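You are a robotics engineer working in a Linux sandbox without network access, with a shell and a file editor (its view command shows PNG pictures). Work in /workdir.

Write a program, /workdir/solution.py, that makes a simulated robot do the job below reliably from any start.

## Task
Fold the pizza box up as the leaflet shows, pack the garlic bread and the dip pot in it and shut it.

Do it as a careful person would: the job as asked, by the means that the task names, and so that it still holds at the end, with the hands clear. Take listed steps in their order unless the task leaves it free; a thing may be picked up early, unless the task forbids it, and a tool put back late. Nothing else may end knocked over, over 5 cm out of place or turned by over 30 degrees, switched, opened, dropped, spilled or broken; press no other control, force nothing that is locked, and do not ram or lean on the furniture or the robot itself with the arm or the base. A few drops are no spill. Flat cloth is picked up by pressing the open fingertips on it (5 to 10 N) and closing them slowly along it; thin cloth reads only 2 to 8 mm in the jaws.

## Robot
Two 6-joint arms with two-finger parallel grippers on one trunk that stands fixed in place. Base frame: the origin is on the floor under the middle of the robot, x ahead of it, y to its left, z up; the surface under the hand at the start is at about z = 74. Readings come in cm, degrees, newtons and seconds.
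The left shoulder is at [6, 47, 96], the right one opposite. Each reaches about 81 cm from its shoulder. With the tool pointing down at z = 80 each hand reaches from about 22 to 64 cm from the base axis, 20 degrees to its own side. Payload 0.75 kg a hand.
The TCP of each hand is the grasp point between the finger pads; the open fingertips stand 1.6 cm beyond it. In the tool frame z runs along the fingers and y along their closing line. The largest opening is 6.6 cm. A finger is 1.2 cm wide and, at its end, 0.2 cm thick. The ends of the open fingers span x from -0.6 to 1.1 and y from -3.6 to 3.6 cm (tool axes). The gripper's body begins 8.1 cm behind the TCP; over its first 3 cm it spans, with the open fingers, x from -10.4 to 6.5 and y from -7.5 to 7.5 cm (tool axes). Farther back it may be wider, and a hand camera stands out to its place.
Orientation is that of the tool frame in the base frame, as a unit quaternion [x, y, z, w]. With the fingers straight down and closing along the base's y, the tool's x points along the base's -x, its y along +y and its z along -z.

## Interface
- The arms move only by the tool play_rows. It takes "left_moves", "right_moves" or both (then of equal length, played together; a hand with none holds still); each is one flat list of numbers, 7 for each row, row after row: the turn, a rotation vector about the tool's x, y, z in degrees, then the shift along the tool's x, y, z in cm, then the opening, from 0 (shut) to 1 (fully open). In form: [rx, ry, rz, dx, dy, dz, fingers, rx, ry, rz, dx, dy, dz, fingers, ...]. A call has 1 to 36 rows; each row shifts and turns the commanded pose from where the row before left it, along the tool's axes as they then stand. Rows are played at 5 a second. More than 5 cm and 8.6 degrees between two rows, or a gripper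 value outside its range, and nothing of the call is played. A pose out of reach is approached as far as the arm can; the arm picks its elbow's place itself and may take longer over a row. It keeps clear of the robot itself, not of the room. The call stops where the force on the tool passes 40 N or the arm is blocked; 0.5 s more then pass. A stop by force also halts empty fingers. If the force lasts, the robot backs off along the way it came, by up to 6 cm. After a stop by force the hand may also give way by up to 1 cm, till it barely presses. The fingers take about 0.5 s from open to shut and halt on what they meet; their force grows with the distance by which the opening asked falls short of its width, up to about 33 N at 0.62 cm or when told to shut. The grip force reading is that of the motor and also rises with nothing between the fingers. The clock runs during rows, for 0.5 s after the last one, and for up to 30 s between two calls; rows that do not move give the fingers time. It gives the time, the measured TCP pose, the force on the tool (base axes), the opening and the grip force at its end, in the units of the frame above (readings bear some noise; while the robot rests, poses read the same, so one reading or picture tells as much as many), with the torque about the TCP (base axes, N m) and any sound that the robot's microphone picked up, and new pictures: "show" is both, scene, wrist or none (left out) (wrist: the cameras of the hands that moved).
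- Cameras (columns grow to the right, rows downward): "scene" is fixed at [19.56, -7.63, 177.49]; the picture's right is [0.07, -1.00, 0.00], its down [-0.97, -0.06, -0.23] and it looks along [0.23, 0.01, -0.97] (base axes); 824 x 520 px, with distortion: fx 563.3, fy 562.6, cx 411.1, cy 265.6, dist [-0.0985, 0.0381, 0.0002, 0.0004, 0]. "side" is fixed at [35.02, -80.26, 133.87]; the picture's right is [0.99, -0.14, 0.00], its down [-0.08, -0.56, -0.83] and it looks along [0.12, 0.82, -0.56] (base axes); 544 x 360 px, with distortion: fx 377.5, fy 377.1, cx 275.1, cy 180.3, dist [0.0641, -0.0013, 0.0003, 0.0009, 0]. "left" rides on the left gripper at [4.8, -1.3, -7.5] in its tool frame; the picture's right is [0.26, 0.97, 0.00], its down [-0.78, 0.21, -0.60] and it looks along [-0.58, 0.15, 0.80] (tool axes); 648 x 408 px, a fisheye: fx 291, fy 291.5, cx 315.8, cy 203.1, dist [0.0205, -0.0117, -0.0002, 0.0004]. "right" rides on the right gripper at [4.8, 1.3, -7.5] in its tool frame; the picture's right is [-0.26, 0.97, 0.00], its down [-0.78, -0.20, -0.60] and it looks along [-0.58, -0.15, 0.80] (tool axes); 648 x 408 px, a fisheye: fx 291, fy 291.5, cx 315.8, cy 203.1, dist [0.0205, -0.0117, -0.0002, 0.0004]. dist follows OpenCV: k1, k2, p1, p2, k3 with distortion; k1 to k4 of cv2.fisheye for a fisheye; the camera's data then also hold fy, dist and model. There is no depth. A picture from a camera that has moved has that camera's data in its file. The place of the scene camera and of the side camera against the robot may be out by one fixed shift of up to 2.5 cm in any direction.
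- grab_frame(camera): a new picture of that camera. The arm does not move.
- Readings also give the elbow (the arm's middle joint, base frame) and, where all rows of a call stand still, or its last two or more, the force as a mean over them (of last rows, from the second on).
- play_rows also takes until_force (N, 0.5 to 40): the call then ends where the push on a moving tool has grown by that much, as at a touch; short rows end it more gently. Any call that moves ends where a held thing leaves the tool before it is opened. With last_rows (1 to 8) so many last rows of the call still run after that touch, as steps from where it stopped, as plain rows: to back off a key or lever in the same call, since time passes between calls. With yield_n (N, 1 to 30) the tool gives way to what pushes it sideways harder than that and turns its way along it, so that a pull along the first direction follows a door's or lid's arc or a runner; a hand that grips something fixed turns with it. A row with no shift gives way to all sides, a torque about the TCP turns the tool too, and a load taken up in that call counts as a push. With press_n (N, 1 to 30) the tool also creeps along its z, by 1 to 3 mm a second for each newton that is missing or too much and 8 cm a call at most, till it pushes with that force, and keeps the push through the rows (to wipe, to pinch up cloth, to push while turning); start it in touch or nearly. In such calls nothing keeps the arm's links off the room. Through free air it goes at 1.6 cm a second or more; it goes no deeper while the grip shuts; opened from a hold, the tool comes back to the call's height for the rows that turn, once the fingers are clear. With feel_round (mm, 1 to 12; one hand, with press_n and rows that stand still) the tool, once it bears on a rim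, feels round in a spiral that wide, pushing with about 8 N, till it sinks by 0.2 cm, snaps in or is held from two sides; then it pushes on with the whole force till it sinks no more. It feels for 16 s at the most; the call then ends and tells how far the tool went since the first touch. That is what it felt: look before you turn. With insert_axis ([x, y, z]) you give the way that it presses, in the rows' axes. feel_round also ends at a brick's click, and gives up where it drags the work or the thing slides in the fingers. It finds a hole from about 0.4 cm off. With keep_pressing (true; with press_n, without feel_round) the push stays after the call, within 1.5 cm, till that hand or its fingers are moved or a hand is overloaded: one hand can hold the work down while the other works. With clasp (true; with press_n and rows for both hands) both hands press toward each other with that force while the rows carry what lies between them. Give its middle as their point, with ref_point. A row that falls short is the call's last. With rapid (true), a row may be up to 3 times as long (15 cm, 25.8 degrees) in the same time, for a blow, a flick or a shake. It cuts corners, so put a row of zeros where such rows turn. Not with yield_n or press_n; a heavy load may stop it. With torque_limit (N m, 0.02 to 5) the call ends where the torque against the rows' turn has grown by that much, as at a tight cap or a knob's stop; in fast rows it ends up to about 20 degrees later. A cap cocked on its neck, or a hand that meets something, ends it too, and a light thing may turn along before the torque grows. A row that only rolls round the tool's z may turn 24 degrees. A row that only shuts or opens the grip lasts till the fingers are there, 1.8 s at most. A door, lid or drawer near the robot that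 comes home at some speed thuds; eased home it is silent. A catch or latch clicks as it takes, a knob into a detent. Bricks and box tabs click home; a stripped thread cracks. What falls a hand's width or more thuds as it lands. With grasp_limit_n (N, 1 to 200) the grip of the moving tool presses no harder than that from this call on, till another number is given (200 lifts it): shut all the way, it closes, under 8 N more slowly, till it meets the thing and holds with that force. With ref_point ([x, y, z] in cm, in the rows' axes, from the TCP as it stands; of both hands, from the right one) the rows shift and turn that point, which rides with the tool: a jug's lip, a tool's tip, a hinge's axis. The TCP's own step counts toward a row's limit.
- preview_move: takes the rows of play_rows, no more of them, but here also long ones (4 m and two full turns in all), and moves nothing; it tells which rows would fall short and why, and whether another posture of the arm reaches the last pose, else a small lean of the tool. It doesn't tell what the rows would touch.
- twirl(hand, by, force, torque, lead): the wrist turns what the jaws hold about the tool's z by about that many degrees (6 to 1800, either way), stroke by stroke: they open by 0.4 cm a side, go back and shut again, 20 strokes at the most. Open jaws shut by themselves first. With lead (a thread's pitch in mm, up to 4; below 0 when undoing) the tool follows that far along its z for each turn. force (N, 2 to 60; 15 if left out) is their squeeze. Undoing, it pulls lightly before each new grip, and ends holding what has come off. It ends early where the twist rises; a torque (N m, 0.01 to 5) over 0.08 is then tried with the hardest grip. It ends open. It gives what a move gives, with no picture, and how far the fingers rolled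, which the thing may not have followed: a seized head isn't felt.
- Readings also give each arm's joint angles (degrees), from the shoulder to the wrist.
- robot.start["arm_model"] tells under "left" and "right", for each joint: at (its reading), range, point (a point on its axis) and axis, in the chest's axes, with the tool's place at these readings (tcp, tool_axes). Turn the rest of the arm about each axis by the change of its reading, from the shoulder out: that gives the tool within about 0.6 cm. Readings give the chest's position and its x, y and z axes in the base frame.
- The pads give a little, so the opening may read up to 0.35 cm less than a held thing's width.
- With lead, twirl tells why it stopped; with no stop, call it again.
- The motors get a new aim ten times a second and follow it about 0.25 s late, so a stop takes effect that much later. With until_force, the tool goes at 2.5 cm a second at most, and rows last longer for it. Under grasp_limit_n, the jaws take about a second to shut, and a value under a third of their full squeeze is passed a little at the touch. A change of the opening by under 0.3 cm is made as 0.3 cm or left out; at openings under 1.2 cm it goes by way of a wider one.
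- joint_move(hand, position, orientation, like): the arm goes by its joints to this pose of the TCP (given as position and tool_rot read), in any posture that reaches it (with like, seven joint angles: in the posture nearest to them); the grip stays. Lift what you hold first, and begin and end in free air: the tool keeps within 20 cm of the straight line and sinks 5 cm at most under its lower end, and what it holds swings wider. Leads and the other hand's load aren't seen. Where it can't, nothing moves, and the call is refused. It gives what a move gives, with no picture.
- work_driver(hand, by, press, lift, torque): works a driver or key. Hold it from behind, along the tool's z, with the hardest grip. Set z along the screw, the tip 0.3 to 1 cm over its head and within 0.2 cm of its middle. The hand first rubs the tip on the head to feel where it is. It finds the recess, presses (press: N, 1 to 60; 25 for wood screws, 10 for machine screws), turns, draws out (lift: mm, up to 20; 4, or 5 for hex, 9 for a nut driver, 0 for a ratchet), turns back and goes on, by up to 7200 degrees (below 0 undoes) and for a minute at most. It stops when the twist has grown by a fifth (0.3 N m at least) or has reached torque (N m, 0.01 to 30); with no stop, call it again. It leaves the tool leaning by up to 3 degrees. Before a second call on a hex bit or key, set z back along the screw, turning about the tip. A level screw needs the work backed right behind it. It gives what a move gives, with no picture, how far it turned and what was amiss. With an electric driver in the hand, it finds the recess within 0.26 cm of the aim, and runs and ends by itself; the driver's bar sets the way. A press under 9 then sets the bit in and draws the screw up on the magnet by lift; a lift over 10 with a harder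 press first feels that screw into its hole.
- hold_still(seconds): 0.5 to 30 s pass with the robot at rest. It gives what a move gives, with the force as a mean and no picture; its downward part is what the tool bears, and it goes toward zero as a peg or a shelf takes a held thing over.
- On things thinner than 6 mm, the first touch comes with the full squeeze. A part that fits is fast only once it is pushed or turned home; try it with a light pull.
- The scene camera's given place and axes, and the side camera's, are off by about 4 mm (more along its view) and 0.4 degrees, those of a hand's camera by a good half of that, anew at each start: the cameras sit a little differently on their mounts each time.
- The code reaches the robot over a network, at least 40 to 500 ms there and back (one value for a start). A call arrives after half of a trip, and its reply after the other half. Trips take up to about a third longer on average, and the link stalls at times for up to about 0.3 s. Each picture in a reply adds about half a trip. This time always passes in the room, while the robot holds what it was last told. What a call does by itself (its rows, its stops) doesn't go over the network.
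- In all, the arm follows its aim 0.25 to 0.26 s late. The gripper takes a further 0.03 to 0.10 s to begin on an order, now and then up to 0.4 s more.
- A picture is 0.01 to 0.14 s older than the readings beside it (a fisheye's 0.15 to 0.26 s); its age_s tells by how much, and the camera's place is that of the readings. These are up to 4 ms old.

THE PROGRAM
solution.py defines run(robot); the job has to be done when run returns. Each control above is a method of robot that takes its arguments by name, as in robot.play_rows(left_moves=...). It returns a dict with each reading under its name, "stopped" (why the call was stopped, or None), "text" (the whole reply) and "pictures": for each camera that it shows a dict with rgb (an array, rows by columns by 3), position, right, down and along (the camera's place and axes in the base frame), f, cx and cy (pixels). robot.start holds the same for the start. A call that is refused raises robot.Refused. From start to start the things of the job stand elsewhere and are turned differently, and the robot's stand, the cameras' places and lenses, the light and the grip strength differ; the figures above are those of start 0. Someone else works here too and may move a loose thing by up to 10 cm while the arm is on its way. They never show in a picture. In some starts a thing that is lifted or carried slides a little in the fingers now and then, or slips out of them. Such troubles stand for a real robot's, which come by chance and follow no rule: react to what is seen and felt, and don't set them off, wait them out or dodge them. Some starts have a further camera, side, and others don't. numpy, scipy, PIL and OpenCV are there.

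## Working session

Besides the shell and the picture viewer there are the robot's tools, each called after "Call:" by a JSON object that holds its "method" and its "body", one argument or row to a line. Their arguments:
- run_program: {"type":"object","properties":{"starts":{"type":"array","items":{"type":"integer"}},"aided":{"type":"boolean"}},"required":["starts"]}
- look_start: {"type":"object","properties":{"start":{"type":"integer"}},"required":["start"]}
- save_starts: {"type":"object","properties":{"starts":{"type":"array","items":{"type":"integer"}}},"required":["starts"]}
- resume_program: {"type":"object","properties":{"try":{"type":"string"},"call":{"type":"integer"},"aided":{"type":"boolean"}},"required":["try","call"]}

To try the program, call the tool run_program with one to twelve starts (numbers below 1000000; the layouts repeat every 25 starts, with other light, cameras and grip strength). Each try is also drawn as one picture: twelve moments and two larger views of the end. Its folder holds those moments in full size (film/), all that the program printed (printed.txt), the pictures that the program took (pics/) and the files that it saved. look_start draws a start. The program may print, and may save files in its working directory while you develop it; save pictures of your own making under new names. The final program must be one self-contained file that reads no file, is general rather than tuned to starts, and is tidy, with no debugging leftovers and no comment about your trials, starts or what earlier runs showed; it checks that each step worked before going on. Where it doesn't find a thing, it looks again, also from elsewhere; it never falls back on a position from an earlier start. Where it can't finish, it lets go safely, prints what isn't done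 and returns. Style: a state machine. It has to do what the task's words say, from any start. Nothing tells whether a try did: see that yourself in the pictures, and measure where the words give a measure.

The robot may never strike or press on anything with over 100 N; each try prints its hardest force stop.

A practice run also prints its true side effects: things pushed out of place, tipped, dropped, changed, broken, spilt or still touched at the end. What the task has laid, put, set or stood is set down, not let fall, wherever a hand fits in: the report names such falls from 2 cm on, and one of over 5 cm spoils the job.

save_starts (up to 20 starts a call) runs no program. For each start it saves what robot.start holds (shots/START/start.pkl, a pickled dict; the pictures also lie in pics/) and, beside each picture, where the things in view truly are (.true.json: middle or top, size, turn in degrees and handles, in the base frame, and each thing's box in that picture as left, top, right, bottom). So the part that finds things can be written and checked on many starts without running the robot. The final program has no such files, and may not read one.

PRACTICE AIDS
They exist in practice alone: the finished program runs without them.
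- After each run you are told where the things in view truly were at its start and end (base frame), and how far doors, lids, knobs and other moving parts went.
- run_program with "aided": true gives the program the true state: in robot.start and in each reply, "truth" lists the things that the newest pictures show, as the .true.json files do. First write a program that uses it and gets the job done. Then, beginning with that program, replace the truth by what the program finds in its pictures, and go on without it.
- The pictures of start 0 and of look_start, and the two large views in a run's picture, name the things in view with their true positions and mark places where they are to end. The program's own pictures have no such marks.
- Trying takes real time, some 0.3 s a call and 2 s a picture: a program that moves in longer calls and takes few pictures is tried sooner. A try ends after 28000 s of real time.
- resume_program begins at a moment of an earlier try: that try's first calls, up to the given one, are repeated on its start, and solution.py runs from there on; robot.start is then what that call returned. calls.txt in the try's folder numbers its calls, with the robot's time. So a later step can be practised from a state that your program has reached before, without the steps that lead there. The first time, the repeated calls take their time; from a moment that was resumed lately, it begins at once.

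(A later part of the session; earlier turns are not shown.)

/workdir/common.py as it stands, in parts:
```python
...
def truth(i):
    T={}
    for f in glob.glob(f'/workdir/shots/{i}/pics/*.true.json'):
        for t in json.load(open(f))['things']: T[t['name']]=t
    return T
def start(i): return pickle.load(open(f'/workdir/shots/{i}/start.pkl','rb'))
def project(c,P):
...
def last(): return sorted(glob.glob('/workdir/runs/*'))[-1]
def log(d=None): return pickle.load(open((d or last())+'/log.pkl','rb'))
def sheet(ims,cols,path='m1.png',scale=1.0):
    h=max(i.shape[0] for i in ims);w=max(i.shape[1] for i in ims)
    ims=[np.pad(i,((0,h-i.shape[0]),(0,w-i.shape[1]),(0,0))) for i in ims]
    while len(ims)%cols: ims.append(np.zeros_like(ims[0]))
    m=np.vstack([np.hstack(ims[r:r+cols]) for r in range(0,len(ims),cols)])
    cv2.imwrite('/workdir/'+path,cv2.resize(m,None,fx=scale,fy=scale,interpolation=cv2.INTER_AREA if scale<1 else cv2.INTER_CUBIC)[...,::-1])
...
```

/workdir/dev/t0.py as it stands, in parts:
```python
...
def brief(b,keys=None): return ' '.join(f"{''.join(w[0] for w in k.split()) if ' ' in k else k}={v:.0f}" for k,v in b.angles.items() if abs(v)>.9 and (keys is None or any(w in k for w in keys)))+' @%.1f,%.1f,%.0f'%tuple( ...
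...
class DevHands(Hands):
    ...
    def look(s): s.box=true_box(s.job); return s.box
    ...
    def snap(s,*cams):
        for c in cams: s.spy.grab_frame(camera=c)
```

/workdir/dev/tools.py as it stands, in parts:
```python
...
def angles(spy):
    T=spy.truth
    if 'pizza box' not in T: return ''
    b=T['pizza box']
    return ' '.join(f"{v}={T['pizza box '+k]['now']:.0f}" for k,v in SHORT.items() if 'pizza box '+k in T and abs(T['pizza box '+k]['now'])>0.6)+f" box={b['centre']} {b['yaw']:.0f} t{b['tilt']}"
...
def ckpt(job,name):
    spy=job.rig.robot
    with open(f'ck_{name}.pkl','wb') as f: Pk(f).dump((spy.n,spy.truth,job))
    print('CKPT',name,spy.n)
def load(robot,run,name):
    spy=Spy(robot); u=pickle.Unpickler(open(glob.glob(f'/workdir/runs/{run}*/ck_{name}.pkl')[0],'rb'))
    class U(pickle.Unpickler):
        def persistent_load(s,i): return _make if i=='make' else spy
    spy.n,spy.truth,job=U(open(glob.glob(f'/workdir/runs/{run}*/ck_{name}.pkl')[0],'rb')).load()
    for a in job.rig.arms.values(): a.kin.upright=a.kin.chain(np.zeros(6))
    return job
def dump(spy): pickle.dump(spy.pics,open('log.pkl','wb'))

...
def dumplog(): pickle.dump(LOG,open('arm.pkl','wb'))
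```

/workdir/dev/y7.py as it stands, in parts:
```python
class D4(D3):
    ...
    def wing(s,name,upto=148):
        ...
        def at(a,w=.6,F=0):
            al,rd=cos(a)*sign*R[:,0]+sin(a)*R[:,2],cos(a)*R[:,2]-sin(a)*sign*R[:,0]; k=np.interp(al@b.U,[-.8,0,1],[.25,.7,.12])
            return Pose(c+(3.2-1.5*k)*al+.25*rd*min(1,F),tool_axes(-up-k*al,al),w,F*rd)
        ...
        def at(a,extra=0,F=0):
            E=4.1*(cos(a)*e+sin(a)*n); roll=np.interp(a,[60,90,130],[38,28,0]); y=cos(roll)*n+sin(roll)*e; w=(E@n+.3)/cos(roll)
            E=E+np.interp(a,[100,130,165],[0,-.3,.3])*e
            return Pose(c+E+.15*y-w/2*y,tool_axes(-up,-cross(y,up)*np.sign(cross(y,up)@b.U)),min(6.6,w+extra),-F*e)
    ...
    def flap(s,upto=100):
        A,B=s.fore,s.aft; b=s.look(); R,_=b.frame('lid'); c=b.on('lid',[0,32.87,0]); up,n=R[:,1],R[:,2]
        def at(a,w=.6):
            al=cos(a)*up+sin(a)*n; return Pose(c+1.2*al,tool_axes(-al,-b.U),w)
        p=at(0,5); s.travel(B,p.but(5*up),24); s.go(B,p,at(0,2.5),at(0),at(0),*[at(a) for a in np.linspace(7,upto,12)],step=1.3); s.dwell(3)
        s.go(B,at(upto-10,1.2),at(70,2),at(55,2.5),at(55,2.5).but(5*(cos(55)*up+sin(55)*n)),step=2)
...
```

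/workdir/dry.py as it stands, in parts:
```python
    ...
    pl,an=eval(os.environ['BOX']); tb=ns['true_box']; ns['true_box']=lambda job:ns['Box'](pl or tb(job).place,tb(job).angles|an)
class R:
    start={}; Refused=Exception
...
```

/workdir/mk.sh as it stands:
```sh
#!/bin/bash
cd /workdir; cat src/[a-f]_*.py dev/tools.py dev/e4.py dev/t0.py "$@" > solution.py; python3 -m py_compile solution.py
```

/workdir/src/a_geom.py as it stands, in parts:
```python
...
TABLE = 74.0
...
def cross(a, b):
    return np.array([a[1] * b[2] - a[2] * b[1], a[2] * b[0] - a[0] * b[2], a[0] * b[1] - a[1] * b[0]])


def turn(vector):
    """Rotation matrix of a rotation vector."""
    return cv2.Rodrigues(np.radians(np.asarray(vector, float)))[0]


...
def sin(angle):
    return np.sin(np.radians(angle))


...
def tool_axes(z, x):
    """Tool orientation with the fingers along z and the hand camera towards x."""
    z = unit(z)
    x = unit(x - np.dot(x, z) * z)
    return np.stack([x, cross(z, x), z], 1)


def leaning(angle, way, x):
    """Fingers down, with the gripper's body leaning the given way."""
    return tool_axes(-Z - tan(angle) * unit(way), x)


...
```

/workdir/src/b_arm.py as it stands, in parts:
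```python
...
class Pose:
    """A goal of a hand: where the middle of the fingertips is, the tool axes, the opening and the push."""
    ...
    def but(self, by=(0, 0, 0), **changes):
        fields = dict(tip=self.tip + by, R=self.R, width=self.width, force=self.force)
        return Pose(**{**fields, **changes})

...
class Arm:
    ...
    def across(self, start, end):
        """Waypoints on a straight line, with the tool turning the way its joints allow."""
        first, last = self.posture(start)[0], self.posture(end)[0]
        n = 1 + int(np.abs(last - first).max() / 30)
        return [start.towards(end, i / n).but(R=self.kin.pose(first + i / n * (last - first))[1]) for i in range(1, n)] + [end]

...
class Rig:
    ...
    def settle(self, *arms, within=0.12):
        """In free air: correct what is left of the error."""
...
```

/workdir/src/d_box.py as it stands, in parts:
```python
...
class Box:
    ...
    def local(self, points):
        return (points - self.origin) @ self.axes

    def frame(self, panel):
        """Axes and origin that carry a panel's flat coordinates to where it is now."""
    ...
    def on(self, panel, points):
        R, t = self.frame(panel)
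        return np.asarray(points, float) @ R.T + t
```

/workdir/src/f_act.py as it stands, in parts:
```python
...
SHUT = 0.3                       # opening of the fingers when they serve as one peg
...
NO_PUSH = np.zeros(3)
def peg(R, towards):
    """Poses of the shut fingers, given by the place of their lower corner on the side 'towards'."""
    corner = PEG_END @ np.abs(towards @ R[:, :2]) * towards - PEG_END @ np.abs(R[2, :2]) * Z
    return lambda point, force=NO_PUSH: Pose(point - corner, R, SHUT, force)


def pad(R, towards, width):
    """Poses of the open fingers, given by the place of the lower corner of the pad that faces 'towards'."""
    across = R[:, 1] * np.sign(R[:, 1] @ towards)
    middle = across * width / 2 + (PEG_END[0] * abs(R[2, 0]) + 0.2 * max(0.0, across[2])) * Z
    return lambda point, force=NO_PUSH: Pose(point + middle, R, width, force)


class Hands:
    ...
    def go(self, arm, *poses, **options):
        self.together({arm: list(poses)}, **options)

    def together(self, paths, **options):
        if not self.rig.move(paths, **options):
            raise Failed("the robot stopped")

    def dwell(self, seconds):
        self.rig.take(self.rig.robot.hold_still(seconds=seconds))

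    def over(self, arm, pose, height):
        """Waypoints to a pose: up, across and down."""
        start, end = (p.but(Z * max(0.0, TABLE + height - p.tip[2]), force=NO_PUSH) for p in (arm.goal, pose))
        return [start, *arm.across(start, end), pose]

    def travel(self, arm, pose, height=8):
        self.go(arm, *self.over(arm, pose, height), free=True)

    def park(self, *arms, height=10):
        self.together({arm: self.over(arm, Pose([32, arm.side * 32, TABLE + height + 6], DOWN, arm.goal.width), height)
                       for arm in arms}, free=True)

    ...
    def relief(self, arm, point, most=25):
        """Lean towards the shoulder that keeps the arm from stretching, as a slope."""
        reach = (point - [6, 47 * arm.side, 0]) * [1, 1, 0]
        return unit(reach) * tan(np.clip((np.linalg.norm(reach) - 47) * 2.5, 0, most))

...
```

```bash
cd /workdir; sed -i 's/\[-.8,0,1\],\[.25,.7,.12\]/[-1,-.7,0,1],[0,.22,.7,.12]/' dev/y7.py;  ./mk.sh dev/y4.py dev/y5.py dev/y6.py dev/y7.py; BOX="[38.5,-1,3],{'far wing':70,'near wing':70,'flap':55}" python3 dry.py
```

```text
   flap 1037 l d32-51 p52-110 r-30..55 dq11 gap6.8 xmin99 zmin89 !!
   flap 1038 l d43-50 p72-105 r42..55 dq6 gap8.6 xmin99 zmin90 !!
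front=89 top=86 inner=93 back=34 lid=9 flap=55 ns=90 nfe=90 nbe=86 nw=70 fs=90 ffe=90 fbe=86 fw=70 @38.5,-1.0,3
```

Call:
{"method": "resume_program", "body": {
  "try": "092_start1",
  "call": 219,
  "aided": true
}}

```text
start 1: the program ran to its end; ended at 636 s after 49 calls; force stops 0; side effects: pizza box is still touched; picture: runs/096_start1/film.png
truly, at the start (base frame, cm): pizza box middle [38.6, -1.4, 74.1], turned 7.0 degrees; garlic bread middle [56.6, 39.3, 75.2], turned 115.0 degrees; pizza box inside top [38.5, -1.2, 74.3], turned 7.0 degrees; dip pot middle [41.4, -38.5, 75.1], turned 73.0 degrees; pizza box back wall middle [37.0, 10.6, 74.1], turned to -0.0 degrees (shut 90.0, open 0.0); pizza box left back ear middle [25.5, 9.0, 74.1], turned to 0.0 degrees (shut 90.0, open 0.0); pizza box lid middle [35.5, 22.1, 74.1], turned to 0.0 degrees (shut 90.0, open 0.0); pizza box left lid wing middle [24.9, 21.1, 74.1], turned to 0.0 degrees (shut 90.0, open 0.0); pizza box right back ear middle [48.5, 12.1, 74.1], turned to 0.0 degrees (shut 90.0, open 0.0); pizza box left side middle [27.0, -2.9, 74.1], turned to 0.0 degrees (shut 90.0, open 0.0); pizza box left front ear middle [28.7, -15.1, 74.1], turned to -0.0 degrees (shut 90.0, open 0.0); pizza box right lid wing middle [46.0, 23.8, 74.1], turned to 0.0 degrees (shut 90.0, open 0.0); pizza box front wall middle [40.1, -13.4, 74.1], turned to -0.0 degrees (shut 90.0, open 0.0); pizza box wall top middle [40.5, -16.2, 74.1], turned to -0.0 degrees (shut 90.0, open 0.0); pizza box inner wall middle [40.9, -18.9, 74.1], turned to 0.0 degrees (shut 90.0, open 0.0); pizza box right side middle [50.1, 0.1, 74.1], turned to 0.0 degrees (shut 90.0, open 0.0)
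truly, at the end (base frame, cm): pizza box middle [38.3, -0.2, 74.1], turned 0.0 degrees; garlic bread middle [56.6, 39.3, 75.2], turned 115.0 degrees; pizza box inside top [38.3, -0.1, 74.3], turned 0.0 degrees; dip pot middle [41.4, -38.5, 75.1], turned 73.0 degrees; pizza box lid flap middle [38.5, 30.4, 83.4], turned to 101.6 degrees (shut 90.0, open 0.0); pizza box back wall middle [38.4, 11.7, 75.0], turned to 20.9 degrees (shut 90.0, open 0.0); pizza box right back ear middle [44.8, 9.3, 76.6], turned to 83.9 degrees (shut 90.0, open 0.0); pizza box left back ear middle [32.0, 9.3, 76.6], turned to 85.3 degrees (shut 90.0, open 0.0); pizza box right side middle [47.5, -0.3, 76.6], turned to 89.5 degrees (shut 90.0, open 0.0); pizza box left side middle [29.2, -0.2, 76.6], turned to 90.2 degrees (shut 90.0, open 0.0); pizza box inner wall middle [38.3, -9.2, 76.6], turned to 89.7 degrees (shut 90.0, open 0.0); pizza box front wall middle [38.3, -9.9, 76.6], turned to 89.4 degrees (shut 90.0, open 0.0); pizza box wall top middle [38.3, -9.6, 79.1], turned to 89.5 degrees (shut 90.0, open 0.0); pizza box right front ear middle [44.5, -9.6, 76.6], turned to 89.6 degrees (shut 90.0, open 0.0); pizza box left front ear middle [32.1, -9.6, 76.6], turned to 89.6 degrees (shut 90.0, open 0.0); pizza box lid middle [38.5, 22.7, 78.8], turned to -2.5 degrees (shut 90.0, open 0.0)
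truly, parts that move: pizza box back wall turns from 90 (shut) to 0 (open) degrees: -0 at the start, -0 to 34.1 on the way, 20.9 at the end; pizza box left back ear turns from 90 (shut) to 0 (open) degrees: 0 at the start, 0 to 85.9 on the way, 85.3 at the end; pizza box lid turns from 90 (shut) to 0 (open) degrees: 0 at the start, -8.1 to 11.6 on the way, -2.5 at the end; pizza box left lid wing turns from 90 (shut) to 0 (open) degrees: 0 at the start, 0 to 169.9 on the way, 100.8 at the end; pizza box right back ear turns from 90 (shut) to 0 (open) degrees: 0 at the start, 0 to 85.5 on the way, 83.9 at the end; pizza box left side turns from 90 (shut) to 0 (open) degrees: 0 at the start, 0 to 90.3 on the way, 90.2 at the end; pizza box left front ear turns from 90 (shut) to 0 (open) degrees: -0 at the start, -0 to 89.6 on the way, 89.6 at the end; pizza box right lid wing turns from 90 (shut) to 0 (open) degrees: 0 at the start, 0 to 166.9 on the way, 98.3 at the end
221 haul r[-0.1  0.  -0.3] F7 d48p44 w0.9 front=90 top=89 inner=91 back=34 lid=6 ns=90 nfe=90 nbe=86 fs=90 ffe=90 fbe=85 @34.6,4.5,0
228 wing l[ 0.4  0.7 -0.2] F15 d35p51 w0.9 inner=90 back=26 lid=3 flap=-14 fw=121 @38.3,-0.4,4
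229 dwelt  @38.3,-0.4,3
230 wing l[ 0.2 -0.1  0. ] F17 d45p68 w2.5 back=23 flap=1 fw=70 @38.3,-0.4,4
232 crush l[ 0.3  0.3 -0.2] F13 d38p66 w5.6 lid=5 @38.3,-0.4,4
233 crush l[ 0.3  0.3 -0.1] F15 d37p66 w5.0 fw=86 @38.2,-0.4,4
234 crush l[0.4 0.3 0.2] F14 d36p65 w3.5 back=21 fw=125 @38.2,-0.4,4
   TEXT 235 stopped in row 5 (left hand): the held thing left the tool; the commanded pose is now the measured one
236 crush l[-0.   0.1 -0.3] F5 d35p65 w1.2 fw=167 @38.2,-0.4,4
237 dwelt  @38.2,-0.4,4
238 crush l[0.5 0.  0.5] F12 d37p66 w5.8 fw=98 @38.2,-0.4,4
   TEXT 241 stopped in row 23 (left hand): the held thing left the tool; the commanded pose is now the measured one
242 wing l[ 0.1 -0.1  0. ] F5 d27p60 w0.8 back=30 lid=-8 flap=-11 nw=125 @38.6,-0.5,2
243 dwelt  @38.6,-0.5,2
244 wing l[ 0.3 -0.1  0.2] F13 d19p36 w2.2 back=23 flap=-2 nw=72 @38.5,-0.5,2
246 crush l[0.3 0.  0. ] F14 d24p76 w5.6 back=17 lid=1 flap=2 @38.6,-0.5,2
247 crush l[ 0.3 -0.   0.1] F14 d25p75 w5.2 lid=3 flap=0 nw=85 @38.6,-0.6,1
248 crush l[ 0.3  0.1 -0. ] F13 d27p75 w3.7 lid=0 nw=122 @38.7,-0.7,0
   TEXT 250 stopped in row 1 (left hand): the held thing left the tool; the commanded pose is now the measured one
251 crush l[ 0.8  0.2 -0. ] F10 d29p75 w1.0 back=20 lid=-4 nw=170 @38.7,-0.7,0
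252 dwelt  @38.7,-0.7,0
253 crush l[ 0.1  0.1 -0.1] F15 d26p75 w5.8 nw=101 @38.7,-0.6,0
CKPT wings 254
   TEXT 256 stopped in row 28 (left hand): the held thing left the tool; the commanded pose is now the measured one
257 flap l[0.7 0.2 0.2] F17 d42p68 w0.6 back=18 lid=-1 flap=90 @38.6,-0.7,0
258 dwelt  @38.6,-0.7,0
259 flap l[ 0.5 -0.2  0.3] F11 d36p52 w2.6 flap=50 @38.6,-0.7,0
261 crush_flap l[0.4 0.2 0.2] F6 d35p79 w3.2  @38.6,-0.7,0
262 crush_flap l[0.3 0.  0.4] F9 d34p77 w3.4 back=23 flap=83 @38.6,-0.7,0
263 crush_flap l[ 0.3 -0.   0.5] F13 d34p76 w2.8 back=20 flap=129 @38.6,-0.7,0
265 crush_flap l[0.4 0.1 0.1] F12 d34p74 w0.8 lid=-3 flap=170 @38.6,-0.7,0
266 dwelt  @38.6,-0.7,0
267 crush_flap l[0.3 0.1 0.2] F15 d34p76 w3.3 flap=102 @38.6,-0.6,0
CKPT flap 268
front=89 top=90 inner=90 back=21 lid=-2 flap=102 ns=90 nfe=90 nbe=85 nw=101 fs=90 ffe=90 fbe=84 fw=98 @38.6,-0.6,0
```

```bash
cd /workdir
sed -i '/^def run/,$d' dev/y7.py
cat > dev/y8.py <<'E'
class D5(D4):
    def thing(s,n): t=s.spy.truth[n]; return np.r_[np.array(t['centre'][:2])+s.job.place[:2]-s.job.t0[:2],TABLE],t['yaw']
    def pack(s,arm,name,x,u,v,xb,force):
        p,_=s.thing(name); b=s.look()
        g=Pose(p+.35*Z,tool_axes(-Z+s.relief(arm,p,10),x),6.6); s.travel(arm,g.but(3*Z),14); s.rig.settle(arm); s.go(arm,g,step=1)
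        g=g.but(width=0); s.go(arm,g,g,g,g,g,g,g,grasp_limit_n=force); print(arm.width,s.spy.last[arm.name+'_gripper_force'])
        a=np.degrees(np.arctan2(cross(x,xb)[2],x@xb)); e=Pose(b.at(u,v,.65),turn(Z*a)@g.R,0)
        s.go(arm,*s.over(arm,e.but(2*Z),13),free=True,carrying=True); s.go(arm,e,step=.7); w=arm.width
        o=e.but(width=min(6.6,w+1.2)); s.go(arm,o,o,o,o.but(10*Z),grasp_limit_n=200); s.park(arm,height=14)
        print(name,b.local(s.thing(name)[0]),s.spy.truth[name])
    def shut(s):
        A,B=s.fore,s.aft; b=s.look(); V=b.V
        f=pad(leaning(25,-V,-b.U),V,.3); f=peg(leaning(35,-V,-b.U),V); s.travel(A,f(b.at(0,-10.6,3.3)),9); s.go(A,f(b.at(0,-9.9,3.3)),step=.4)
        def P(back,lid,r,lean,F=0):
            c=b.but(back=back,lid=lid); R,_=c.frame('lid'); p=c.on('lid',[0,14.55+r,-.15])
            return Pose(p-.35*R[:,2],leaning(lean,V,-b.U),SHUT,F*R[:,2])
        a,l=b.angles['back'],b.angles['lid']; p=P(a,l,16.5,50).but(-1.6*Z)
        s.travel(B,p.but(5*V+1*Z),14); s.go(B,p)
        for w in [(a+10,l,16,50),(55,5,16,48),(75,14,14,45),(85,25,9,45),(90,40,5.5,42),(90,55,5,35),(90,68,5,30),(90,78,5,28),(90,86,6,25),(90,90,8,25,3),(90,90,12,25,5)]:
            s.go(B,P(*w),step=1.2)
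        ckpt(s.job,'shut'); s.snap('scene'); s.dwell(8); s.go(B,B.goal.but(.5*Z,force=NO_PUSH)); s.go(B,B.goal.but(2*Z),step=.4); s.go(B,B.goal.but(8*Z)); s.park(A,B,height=15); s.dwell(10)
def run(robot):
    job=load(robot,'096','flap'); d=D5(job); spy=d.spy; A,B=d.fore,d.aft
    try:
        d.park(A,B,height=16); b=d.look()
        yaw=d.thing('garlic bread')[1]; x=turn(Z*yaw)@X; x=x*np.sign(x@[-1,.3,0])
        d.pack(B,'garlic bread',x,0,3,-b.U,4); d.pack(A,'dip pot',-Y,0,-4.2,-b.V,8); ckpt(job,'packed'); d.shut()
    except Failed as e: print('FAILED',e)
    print(brief(d.look())); dumplog(); dump(spy)
E
sed -i 's/^ns\[.Rig.\].play=play;/ns["Rig"].settle=lambda *a,**k:None; ns["Rig"].play=play;/; s/^class R:/ns["Spy"].last=__import__("collections").defaultdict(float)\nclass R:/' dry.py
./mk.sh dev/y[4-8].py; python3 dry.py
```

```text
0.0 0.0
   pack 1054 l d48-58 p46-90 r-56..59 dq11 gap20.4 xmin32 zmin79 !!
   pack 1054 l d57-57 p74-75 r59..60 dq1 gap22.3 xmin31 zmin77 !!
   pack 1055 l d57-58 p74-86 r58..60 dq5 gap20.2 xmin31 zmin77 !!
   park 703 l d36-58 p69-92 r30..57 dq16 gap18.7 xmin99 zmin90 !!
garlic bread [18.3 39.5  0. ] {'name': 'garlic bread', 'centre': [56.6, 39.3, 75.2], 'size': [14.0, 5.4, 2.4], 'yaw': 115.0, 'tilt': 0, 'foot_top_z': [74.0, 76.4]}
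0.0 0.0
dip pot [  3.1 -38.3   0. ] {'name': 'dip pot', 'centre': [41.4, -38.5, 75.1], 'size': [5.2, 5.2, 2.2], 'yaw': 73.0, 'tilt': 0, 'foot_top_z': [74.0, 76.2]}
front=89 top=90 inner=90 back=21 lid=-2 flap=102 ns=90 nfe=90 nbe=85 nw=101 fs=90 ffe=90 fbe=84 fw=98 @38.6,-0.6,0
```

```bash
cd /workdir; sed -i 's/-Z+s.relief(arm,p,10)/-Z/' dev/y8.py; ./mk.sh dev/y[4-8].py; python3 dry.py | grep '!!'
```

```text
   pack 1054 l d51-57 p62-83 r-56..53 dq9 gap21.5 xmin36 zmin79 !!
   pack 1055 l d55-56 p67-79 r53..53 dq5 gap21.0 xmin32 zmin77 !!
   park 703 l d36-57 p68-84 r30..53 dq14 gap19.9 xmin99 zmin91 !!
```

Call:
{"method": "resume_program", "body": {
  "try": "096_start1",
  "call": 268,
  "aided": true
}}

```text
start 1: the program ran to its end; ended at 733 s after 43 calls; force stops 0; side effects: none; picture: runs/097_start1/film.png
truly, at the start (base frame, cm): pizza box middle [38.6, -1.4, 74.1], turned 7.0 degrees; garlic bread middle [56.6, 39.3, 75.2], turned 115.0 degrees; pizza box inside top [38.5, -1.2, 74.3], turned 7.0 degrees; dip pot middle [41.4, -38.5, 75.1], turned 73.0 degrees; pizza box back wall middle [37.0, 10.6, 74.1], turned to -0.0 degrees (shut 90.0, open 0.0); pizza box left back ear middle [25.5, 9.0, 74.1], turned to 0.0 degrees (shut 90.0, open 0.0); pizza box lid middle [35.5, 22.1, 74.1], turned to 0.0 degrees (shut 90.0, open 0.0); pizza box left lid wing middle [24.9, 21.1, 74.1], turned to 0.0 degrees (shut 90.0, open 0.0); pizza box right back ear middle [48.5, 12.1, 74.1], turned to 0.0 degrees (shut 90.0, open 0.0); pizza box left side middle [27.0, -2.9, 74.1], turned to 0.0 degrees (shut 90.0, open 0.0); pizza box left front ear middle [28.7, -15.1, 74.1], turned to -0.0 degrees (shut 90.0, open 0.0);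 pizza box right lid wing middle [46.0, 23.8, 74.1], turned to 0.0 degrees (shut 90.0, open 0.0); pizza box front wall middle [40.1, -13.4, 74.1], turned to -0.0 degrees (shut 90.0, open 0.0); pizza box wall top middle [40.5, -16.2, 74.1], turned to -0.0 degrees (shut 90.0, open 0.0); pizza box inner wall middle [40.9, -18.9, 74.1], turned to 0.0 degrees (shut 90.0, open 0.0); pizza box right side middle [50.1, 0.1, 74.1], turned to 0.0 degrees (shut 90.0, open 0.0)
truly, at the end (base frame, cm): pizza box middle [38.1, -0.5, 74.1], turned 0.0 degrees; garlic bread middle [38.3, 2.6, 75.5], turned 179.0 degrees; pizza box inside top [38.1, -0.3, 74.3], turned 0.0 degrees; dip pot middle [38.4, -4.7, 75.4], turned 74.0 degrees; pizza box lid middle [38.1, 8.8, 86.6], turned to 57.9 degrees (shut 90.0, open 0.0); pizza box left lid wing middle [29.8, 6.9, 86.2], turned to 100.7 degrees (shut 90.0, open 0.0); pizza box wall top middle [38.1, -9.8, 79.1], turned to 89.8 degrees (shut 90.0, open 0.0); pizza box lid flap middle [38.1, 3.8, 94.1], turned to 101.2 degrees (shut 90.0, open 0.0); pizza box left front ear middle [31.9, -9.8, 76.6], turned to 89.6 degrees (shut 90.0, open 0.0); pizza box front wall middle [38.1, -10.2, 76.6], turned to 89.4 degrees (shut 90.0, open 0.0); pizza box back wall middle [38.2, 10.7, 76.1], turned to 53.3 degrees (shut 90.0, open 0.0); pizza box inner wall middle [38.1, -9.4, 76.6], turned to 89.4 degrees (shut 90.0, open 0.0); pizza box left back ear middle [31.8, 9.0, 76.6], turned to 87.4 degrees (shut 90.0, open 0.0); pizza box right lid wing middle [46.6, 6.9, 86.2], turned to 98.3 degrees (shut 90.0, open 0.0); pizza box right front ear middle [44.3, -9.8, 76.6], turned to 89.6 degrees (shut 90.0, open 0.0); pizza box right back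 ear middle [44.6, 9.0, 76.6], turned to 86.9 degrees (shut 90.0, open 0.0)
truly, parts that move: pizza box back wall turns from 90 (shut) to 0 (open) degrees: -0 at the start, -0 to 90.5 on the way, 53.3 at the end; pizza box left back ear turns from 90 (shut) to 0 (open) degrees: 0 at the start, 0 to 90 on the way, 87.4 at the end; pizza box lid turns from 90 (shut) to 0 (open) degrees: 0 at the start, -8.1 to 91.9 on the way, 57.9 at the end; pizza box left lid wing turns from 90 (shut) to 0 (open) degrees: 0 at the start, 0 to 169.9 on the way, 100.7 at the end; pizza box right back ear turns from 90 (shut) to 0 (open) degrees: 0 at the start, 0 to 90 on the way, 86.9 at the end; pizza box left side turns from 90 (shut) to 0 (open) degrees: 0 at the start, 0 to 90.3 on the way, 90.2 at the end; pizza box left front ear turns from 90 (shut) to 0 (open) degrees: -0 at the start, -0 to 89.6 on the way, 89.6 at the end; pizza box right lid wing turns from 90 (shut) to 0 (open) degrees: 0 at the start, 0 to 166.9 on the way, 98.3 at the end
274 pack l[ 0.1 -0.  -0. ] F7 d52p59 w6.6 front=89 top=90 inner=90 back=21 lid=-3 flap=102 ns=90 nfe=90 nbe=85 nw=101 fs=90 ffe=90 fbe=84 fw=98 @38.4,-0.9,0
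275 pack l[ 0.1  0.1 -0.1] F12 d52p59 w4.8  @38.4,-0.9,0
4.76 3.4
277 pack l[0.4 0.  0. ] F6 d56p67 w4.6  @38.4,-0.9,0
278 pack l[ 0.2  0.  -0.2] F7 d56p79 w5.8  @38.4,-0.9,0
garlic bread [0.2 3.  0. ] {'name': 'garlic bread', 'centre': [38.3, 2.5, 75.5], 'size': [14.0, 5.4, 2.4], 'yaw': 179.0, 'tilt': 0, 'foot_top_z': [74.3, 76.7]}
284 pack r[0.2 0.1 0.1] F7 d37p37 w6.6  @38.4,-0.9,0
285 pack r[ 0.2  0.  -0. ] F7 d37p37 w4.7  @38.4,-0.9,0
4.72 7.8
287 pack r[ 0.3 -0.1  0.2] F8 d54p63 w4.7  @38.4,-0.9,0
288 pack r[ 0.3 -0.1  0.5] F9 d54p75 w5.9  @38.4,-0.9,0
dip pot [ 0.3 -4.3  0. ] {'name': 'dip pot', 'centre': [38.4, -4.8, 75.4], 'size': [5.2, 5.2, 2.2], 'yaw': 74.0, 'tilt': 0, 'foot_top_z': [74.3, 76.5]}
CKPT packed 289
291 shut r[ 0.  0. -0.] F15 d40p33  @38.4,-0.9,0
293 shut l[0.  0.2 0.1] F11 d33p55 back=23 @38.4,-0.9,0
294 shut l[-0.   0.1 -0.1] F11 d33p56 back=33 lid=0 @38.4,-0.9,0
295 shut l[-0.1  0.1 -0.1] F10 d36p53 back=56 lid=5 @38.4,-0.9,0
296 shut l[-0.   0.3 -0.4] F14 d40p46 back=78 lid=9 @38.4,-0.9,0
297 shut l[ 0.1  0.4 -0.3] F15 d42p39 back=90 lid=16 nbe=90 fbe=90 @38.4,-0.9,0
298 shut l[ 0.2  0.2 -0.1] F14 d42p36 lid=37 @38.4,-0.9,0
299 shut l[ 0.3  0.1 -0.1] F15 d44p36 lid=52 @38.4,-0.9,0
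300 shut l[ 0.3  0.1 -0.1] F15 d46p37 lid=64 @38.4,-0.9,0
301 shut l[ 0.3  0.2 -0. ] F16 d46p38 lid=73 @38.4,-0.9,0
302 shut l[ 0.4  0.5 -0.3] F18 d48p40 lid=84 @38.4,-0.9,0
303 shut l[ 0.4  0.6 -0.6] F20 d49p42 lid=92 @38.4,-0.9,0
304 shut l[ 0.6  0.8 -0.8] F23 d53p46 flap=104 @38.4,-0.9,0
CKPT shut 304
306 dwelt  @38.4,-0.9,0
307 shut l[ 0.4  0.1 -0.1] F13 d53p46 lid=87 flap=102 @38.4,-0.9,0
308 shut l[ 0.2  0.2 -0.4] F9 d53p48 back=86 lid=82 @38.4,-0.9,0
309 shut l[ 0.1  0.2 -0.5] F8 d54p59 back=81 lid=60 @38.4,-0.9,0
311 dwelt back=53 lid=58 nbe=87 fbe=87 @38.4,-0.9,0
front=89 top=90 inner=89 back=53 lid=58 flap=101 ns=90 nfe=90 nbe=87 nw=101 fs=90 ffe=90 fbe=87 fw=98 @38.4,-0.9,0
```

```bash
cd /workdir
python3 - <<'E'
from common import *
L=log(); p=L[-1]['pic']; im=p['rgb']; c=project(p,[[38,0,76]])[0].astype(int)
a=cv2.resize(im[c[1]-100:c[1]+100,c[0]-150:c[0]+150],None,fx=2.5,fy=2.5,interpolation=cv2.INTER_CUBIC)
s=start(0)['pictures']['scene']['rgb']; b=cv2.resize(s[0:170,310:580],None,fx=3,fy=3,interpolation=cv2.INTER_CUBIC)
sheet([a,b],2)
E
grep -h "heard" runs/*/printed.txt | sort | uniq -c
```

```text
      1    SOUND 187 heard: click, click
```

View /workdir/m1.png

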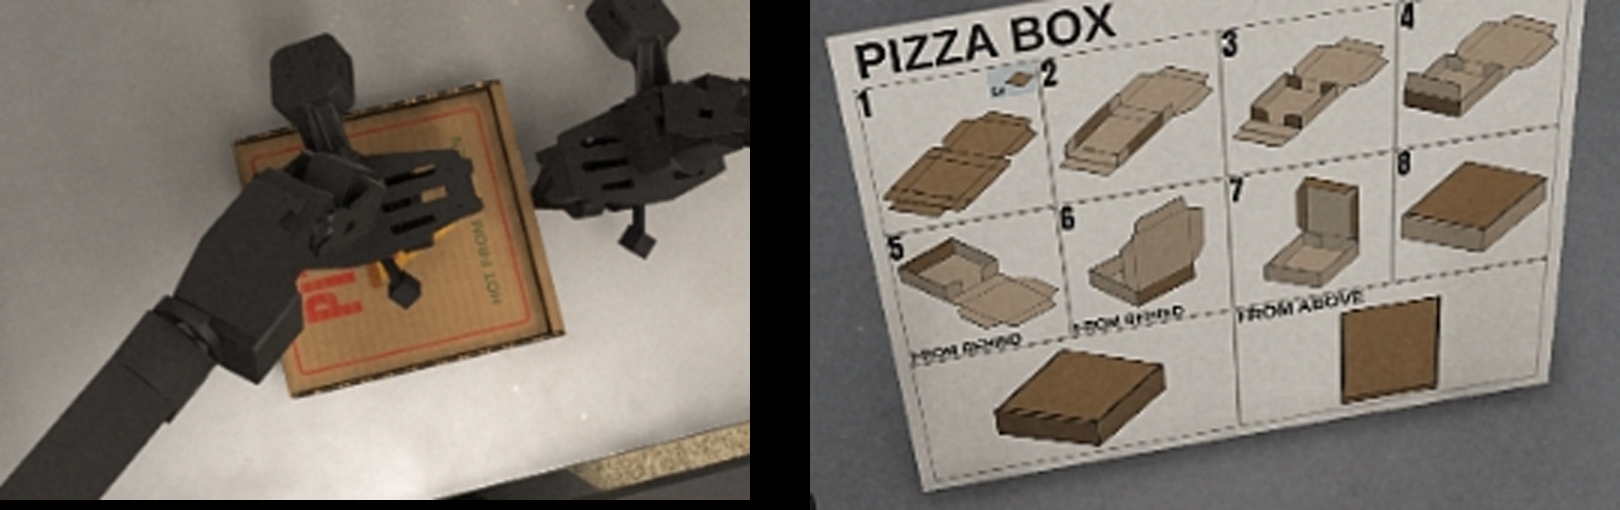

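```bash
cd /workdir; cat > dev/y9.py <<'E'
class D6(D5):
    def shut(s):
        A,B=s.fore,s.aft; b=s.look(); V=b.V
        f=peg(leaning(50,-V,-b.U),V); s.travel(A,f(b.at(0,-10.6,3.3)),9); s.go(A,f(b.at(0,-9.9,3.3)),step=.4)
        def P(back,lid,r,lean,w=SHUT,F=0):
            c=b.but(back=back,lid=lid); R,_=c.frame('lid'); p=c.on('lid',[0,14.55+r,-.15]); T=leaning(lean,V,-b.U); y=T[:,1]*np.sign(T[2,1])
            return Pose(p-.12*R[:,2]-y*(w/2+.1),T,w,F*R[:,2])
        a,l=b.angles['back'],b.angles['lid']; p=P(a,l,16.5,50).but(-1.6*Z)
        s.travel(B,p.but(5*V+1*Z),14); s.go(B,p)
        s.go(B,*[P(*w) for w in [(a+10,l,16,50),(55,5,16,48),(75,14,14,45),(85,25,9,45),(90,40,5.5,42,4),(90,55,5.2,40,6.6),(90,68,5.2,37,6.6)]],step=1.2); ckpt(s.job,'ajar')
        s.tuck()
    def tuck(s):
        A,B=s.fore,s.aft; b=s.look(); V=b.V
        def V_(h,F=0):
            T=leaning(33,V,-b.U); y=T[:,1]*np.sign(T[2,1]); return Pose(b.at(0,9.85,h-6.6*sin(33))+y*3.3,T,6.6,-F*Z)
        s.go(B,V_(7.0),step=.5)
        f=peg(leaning(22,-V,-b.U),V); s.go(A,A.goal.but(-2.5*V),*A.across(A.goal.but(-2.5*V),f(b.at(0,-13,6.2))),free=True); s.rig.settle(A)
        print('edge',s.look().local(s.box.on('flap',[0,37.02,0])))
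        for v,F in ((-11,1),(-10,3),(-9,4),(-8.4,5)): s.go(A,f(b.at(0,v,6.2),F*V),step=.5); print('edge',s.look().local(s.box.on('flap',[0,37.02,0])))
        for h,F in ((6.4,4),(6.0,8),(5.6,12),(5.3,14)): s.together({A:[f(b.at(0,-8.4,5.5),5*V)],B:[V_(h,F)]},step=.3); print('edge',s.look().local(s.box.on('flap',[0,37.02,0])))
        s.go(A,f(b.at(0,-11,5.6)),step=1)
        s.go(B,V_(5.2,14)); ckpt(s.job,'shut'); s.dwell(6); s.go(B,B.goal.but(.5*Z,force=NO_PUSH)); s.go(B,B.goal.but(2*Z+V),step=.4); s.go(B,B.goal.but(8*Z)); s.park(A,B,height=15); s.dwell(20)
def run(robot):
    job=load(robot,'096','wings'); d=D6(job); spy=d.spy; A,B=d.fore,d.aft
    try:
        d.flap(); d.park(A,B,height=16); b=d.look(); d.quiet=True
        yaw=d.thing('garlic bread')[1]; x=turn(Z*yaw)@X; x=x*np.sign(x@[-1,.3,0])
        d.pack(B,'garlic bread',x,0,3.3,-b.U,4); d.pack(A,'dip pot',-Y,0,-3.4,-b.V,8); ckpt(job,'packed'); d.quiet=False; d.shut()
    except Failed as e: print('FAILED',e)
    print(brief(d.look())); dumplog(); dump(spy)
E
sed -i '/^def run/,$d' dev/y8.py; sed -i "s/print(name,b.local(s.thing(name)\[0\]),s.spy.truth\[name\])/print(name,b.local(s.thing(name)[0]))/" dev/y8.py; ./mk.sh dev/y[4-9].py; python3 dry.py | grep -v '^edge'
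```

```text
0.0 0.0
   pack 1054 l d51-57 p62-82 r-56..53 dq9 gap21.8 xmin36 zmin79 !!
   pack 1055 l d55-56 p66-79 r53..53 dq5 gap21.3 xmin33 zmin77 !!
   park 703 l d36-57 p68-84 r30..53 dq13 gap20.2 xmin99 zmin91 !!
garlic bread [18.2 39.5  0. ]
0.0 0.0
   pack 1054 r d37-56 p42-81 r-77..-37 dq9 gap16.4 xmin36 zmin79 !!
   park 703 r d36-56 p68-82 r-37..30 dq7 gap16.0 xmin99 zmin91 !!
dip pot [  3.  -38.3   0. ]
front=89 top=90 inner=90 back=19 lid=-4 ns=90 nfe=90 nbe=85 nw=101 fs=90 ffe=90 fbe=84 fw=98 @38.7,-0.6,0
```

Call:
{"method": "resume_program", "body": {
  "try": "096_start1",
  "call": 254,
  "aided": true
}}

```text
start 1: the program ran to its end; ended at 727 s after 52 calls; force stops 0; side effects: none; picture: runs/098_start1/film.png
truly, at the start (base frame, cm): pizza box middle [38.6, -1.4, 74.1], turned 7.0 degrees; garlic bread middle [56.6, 39.3, 75.2], turned 115.0 degrees; pizza box inside top [38.5, -1.2, 74.3], turned 7.0 degrees; dip pot middle [41.4, -38.5, 75.1], turned 73.0 degrees; pizza box back wall middle [37.0, 10.6, 74.1], turned to -0.0 degrees (shut 90.0, open 0.0); pizza box left back ear middle [25.5, 9.0, 74.1], turned to 0.0 degrees (shut 90.0, open 0.0); pizza box lid middle [35.5, 22.1, 74.1], turned to 0.0 degrees (shut 90.0, open 0.0); pizza box left lid wing middle [24.9, 21.1, 74.1], turned to 0.0 degrees (shut 90.0, open 0.0); pizza box right back ear middle [48.5, 12.1, 74.1], turned to 0.0 degrees (shut 90.0, open 0.0); pizza box left side middle [27.0, -2.9, 74.1], turned to 0.0 degrees (shut 90.0, open 0.0); pizza box left front ear middle [28.7, -15.1, 74.1], turned to -0.0 degrees (shut 90.0, open 0.0); pizza box right lid wing middle [46.0, 23.8, 74.1], turned to 0.0 degrees (shut 90.0, open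 0.0); pizza box front wall middle [40.1, -13.4, 74.1], turned to -0.0 degrees (shut 90.0, open 0.0); pizza box wall top middle [40.5, -16.2, 74.1], turned to -0.0 degrees (shut 90.0, open 0.0); pizza box inner wall middle [40.9, -18.9, 74.1], turned to 0.0 degrees (shut 90.0, open 0.0); pizza box right side middle [50.1, 0.1, 74.1], turned to 0.0 degrees (shut 90.0, open 0.0)
truly, at the end (base frame, cm): pizza box middle [38.0, -0.8, 74.1], turned 0.0 degrees; garlic bread middle [38.5, 2.7, 75.5], turned 179.0 degrees; pizza box inside top [38.0, -0.7, 74.3], turned 0.0 degrees; dip pot middle [38.3, -4.7, 75.4], turned 73.0 degrees; pizza box wall top middle [37.9, -10.2, 79.1], turned to 89.8 degrees (shut 90.0, open 0.0); pizza box left front ear middle [31.7, -10.1, 76.6], turned to 89.6 degrees (shut 90.0, open 0.0); pizza box front wall middle [37.9, -10.5, 76.6], turned to 89.4 degrees (shut 90.0, open 0.0); pizza box inner wall middle [37.9, -9.8, 76.6], turned to 89.4 degrees (shut 90.0, open 0.0); pizza box lid flap middle [37.9, -9.3, 76.4], turned to 85.3 degrees (shut 90.0, open 0.0); pizza box left back ear middle [31.7, 8.6, 76.6], turned to 89.5 degrees (shut 90.0, open 0.0); pizza box back wall middle [38.1, 8.9, 76.6], turned to 87.6 degrees (shut 90.0, open 0.0); pizza box right front ear middle [44.1, -10.2, 76.6], turned to 89.6 degrees (shut 90.0, open 0.0); pizza box right back ear middle [44.5, 8.5, 76.6], turned to 89.4 degrees (shut 90.0, open 0.0); pizza box lid middle [38.0, -0.1, 78.7], turned to 94.5 degrees (shut 90.0, open 0.0); pizza box left side middle [28.8, -0.8, 76.6], turned to 90.2 degrees (shut 90.0, open 0.0); pizza box left lid wing middle [29.6, -0.3, 76.8], turned to 100.2 degrees (shut 90.0, open 0.0)
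truly, parts that move: pizza box back wall turns from 90 (shut) to 0 (open) degrees: -0 at the start, -0 to 90.5 on the way, 87.6 at the end; pizza box left back ear turns from 90 (shut) to 0 (open) degrees: 0 at the start, 0 to 90.1 on the way, 89.5 at the end; pizza box lid turns from 90 (shut) to 0 (open) degrees: 0 at the start, -8.1 to 94.5 on the way, 94.5 at the end; pizza box left lid wing turns from 90 (shut) to 0 (open) degrees: 0 at the start, 0 to 169.9 on the way, 100.2 at the end; pizza box right back ear turns from 90 (shut) to 0 (open) degrees: 0 at the start, 0 to 90.1 on the way, 89.4 at the end; pizza box left side turns from 90 (shut) to 0 (open) degrees: 0 at the start, 0 to 90.3 on the way, 90.2 at the end; pizza box left front ear turns from 90 (shut) to 0 (open) degrees: -0 at the start, -0 to 89.6 on the way, 89.6 at the end; pizza box right lid wing turns from 90 (shut) to 0 (open) degrees: 0 at the start, 0 to 166.9 on the way, 97.8 at the end
   TEXT 256 stopped in row 17 (left hand): the held thing left the tool; the commanded pose is now the measured one
257 flap l[0.6 0.5 0.1] F17 d42p68 w0.6 front=89 top=90 inner=90 back=17 flap=87 ns=90 nfe=90 nbe=85 nw=101 fs=90 ffe=90 fbe=84 fw=98 @38.6,-0.7,0
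258 dwelt  @38.6,-0.7,0
259 flap l[ 0.4 -0.   0.2] F10 d35p52 w2.6 flap=48 @38.6,-0.7,0
4.76 3.6
garlic bread [0.4 3.5 0. ]
4.68 8.2
dip pot [ 0.3 -3.7  0. ]
CKPT packed 279
281 shut r[-0.1  0.  -0.1] F15 d38p42 back=19 lid=-2 @38.4,-1.0,0
283 shut l[ 0.4  0.3 -0.1] F7 d33p54 back=21 @38.4,-1.0,0
285 shut l[0.6 0.3 0.3] F14 d43p33 w6.6 back=90 lid=62 nbe=90 fbe=90 @38.3,-1.0,0
CKPT ajar 285
286 tuck l[0.6 0.5 0.1] F17 d44p34 w6.6 lid=68 @38.3,-1.0,0
edge [  0.   -11.14   9.89]
291 tuck r[-0.2 -0.1 -0.1] F18 d42p39 flap=51 @38.3,-1.1,0
edge [  0.   -11.03   9.79]
292 tuck r[-0.1 -0.4 -0.4] F21 d43p40 lid=66 flap=67 @38.3,-1.1,0
edge [  0.   -10.23   9.31]
293 tuck r[-0.1 -0.1 -0.1] F19 d44p40 flap=90 @38.3,-1.1,0
edge [ 0.   -8.87  8.42]
294 tuck r[-0.1 -0.2 -0.2] F18 d44p40 flap=98 @38.3,-1.2,0
edge [ 0.   -8.34  8.37]
295 tuck r[-0.1  0.1  0. ] F6 d44p39 l[0.8 0.1 0.7] F15 d44p33 w6.6 flap=104 @38.4,-1.3,0
edge [ 0.   -7.96  7.9 ]
296 tuck r[-0.1  0.  -0.2] F4 d44p39 l[0.8 0.1 1. ] F26 d44p33 w6.6  @38.4,-1.3,0
edge [ 0.   -7.99  7.65]
297 tuck r[-0.1  0.  -0.4] F5 d44p39 l[0.8 0.1 1.4] F34 d44p32 w6.6 lid=68 @38.4,-1.3,-1
edge [-0.   -8.02  7.5 ]
298 tuck r[-0.2 -0.1 -0.5] F4 d44p39 l[0.7 0.4 0.4] F27 d44p32 w6.6 back=87 lid=86 flap=97 @38.3,-1.2,-1
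edge [ 0.   -8.28  3.16]
299 tuck r[-0.1  0.1  0. ] F18 d42p39 lid=94 flap=86 @38.3,-1.2,0
300 tuck l[ 0.5  0.6 -0.4] F20 d44p32 w6.6  @38.3,-1.2,0
CKPT shut 300
301 dwelt  @38.3,-1.2,0
302 tuck l[ 0.3  0.4 -0.3] F10 d44p33 w6.6  @38.3,-1.2,0
303 tuck l[0.1 0.1 0.1] F18 d43p34 w6.6  @38.3,-1.2,0
304 tuck l[ 0.1  0.2 -0. ] F10 d44p43 w6.6  @38.3,-1.2,0
306 dwelt  @38.3,-1.2,0
front=89 top=90 inner=89 back=88 lid=94 flap=85 ns=90 nfe=90 nbe=90 nw=100 fs=90 ffe=90 fbe=89 fw=98 @38.3,-1.2,0
```

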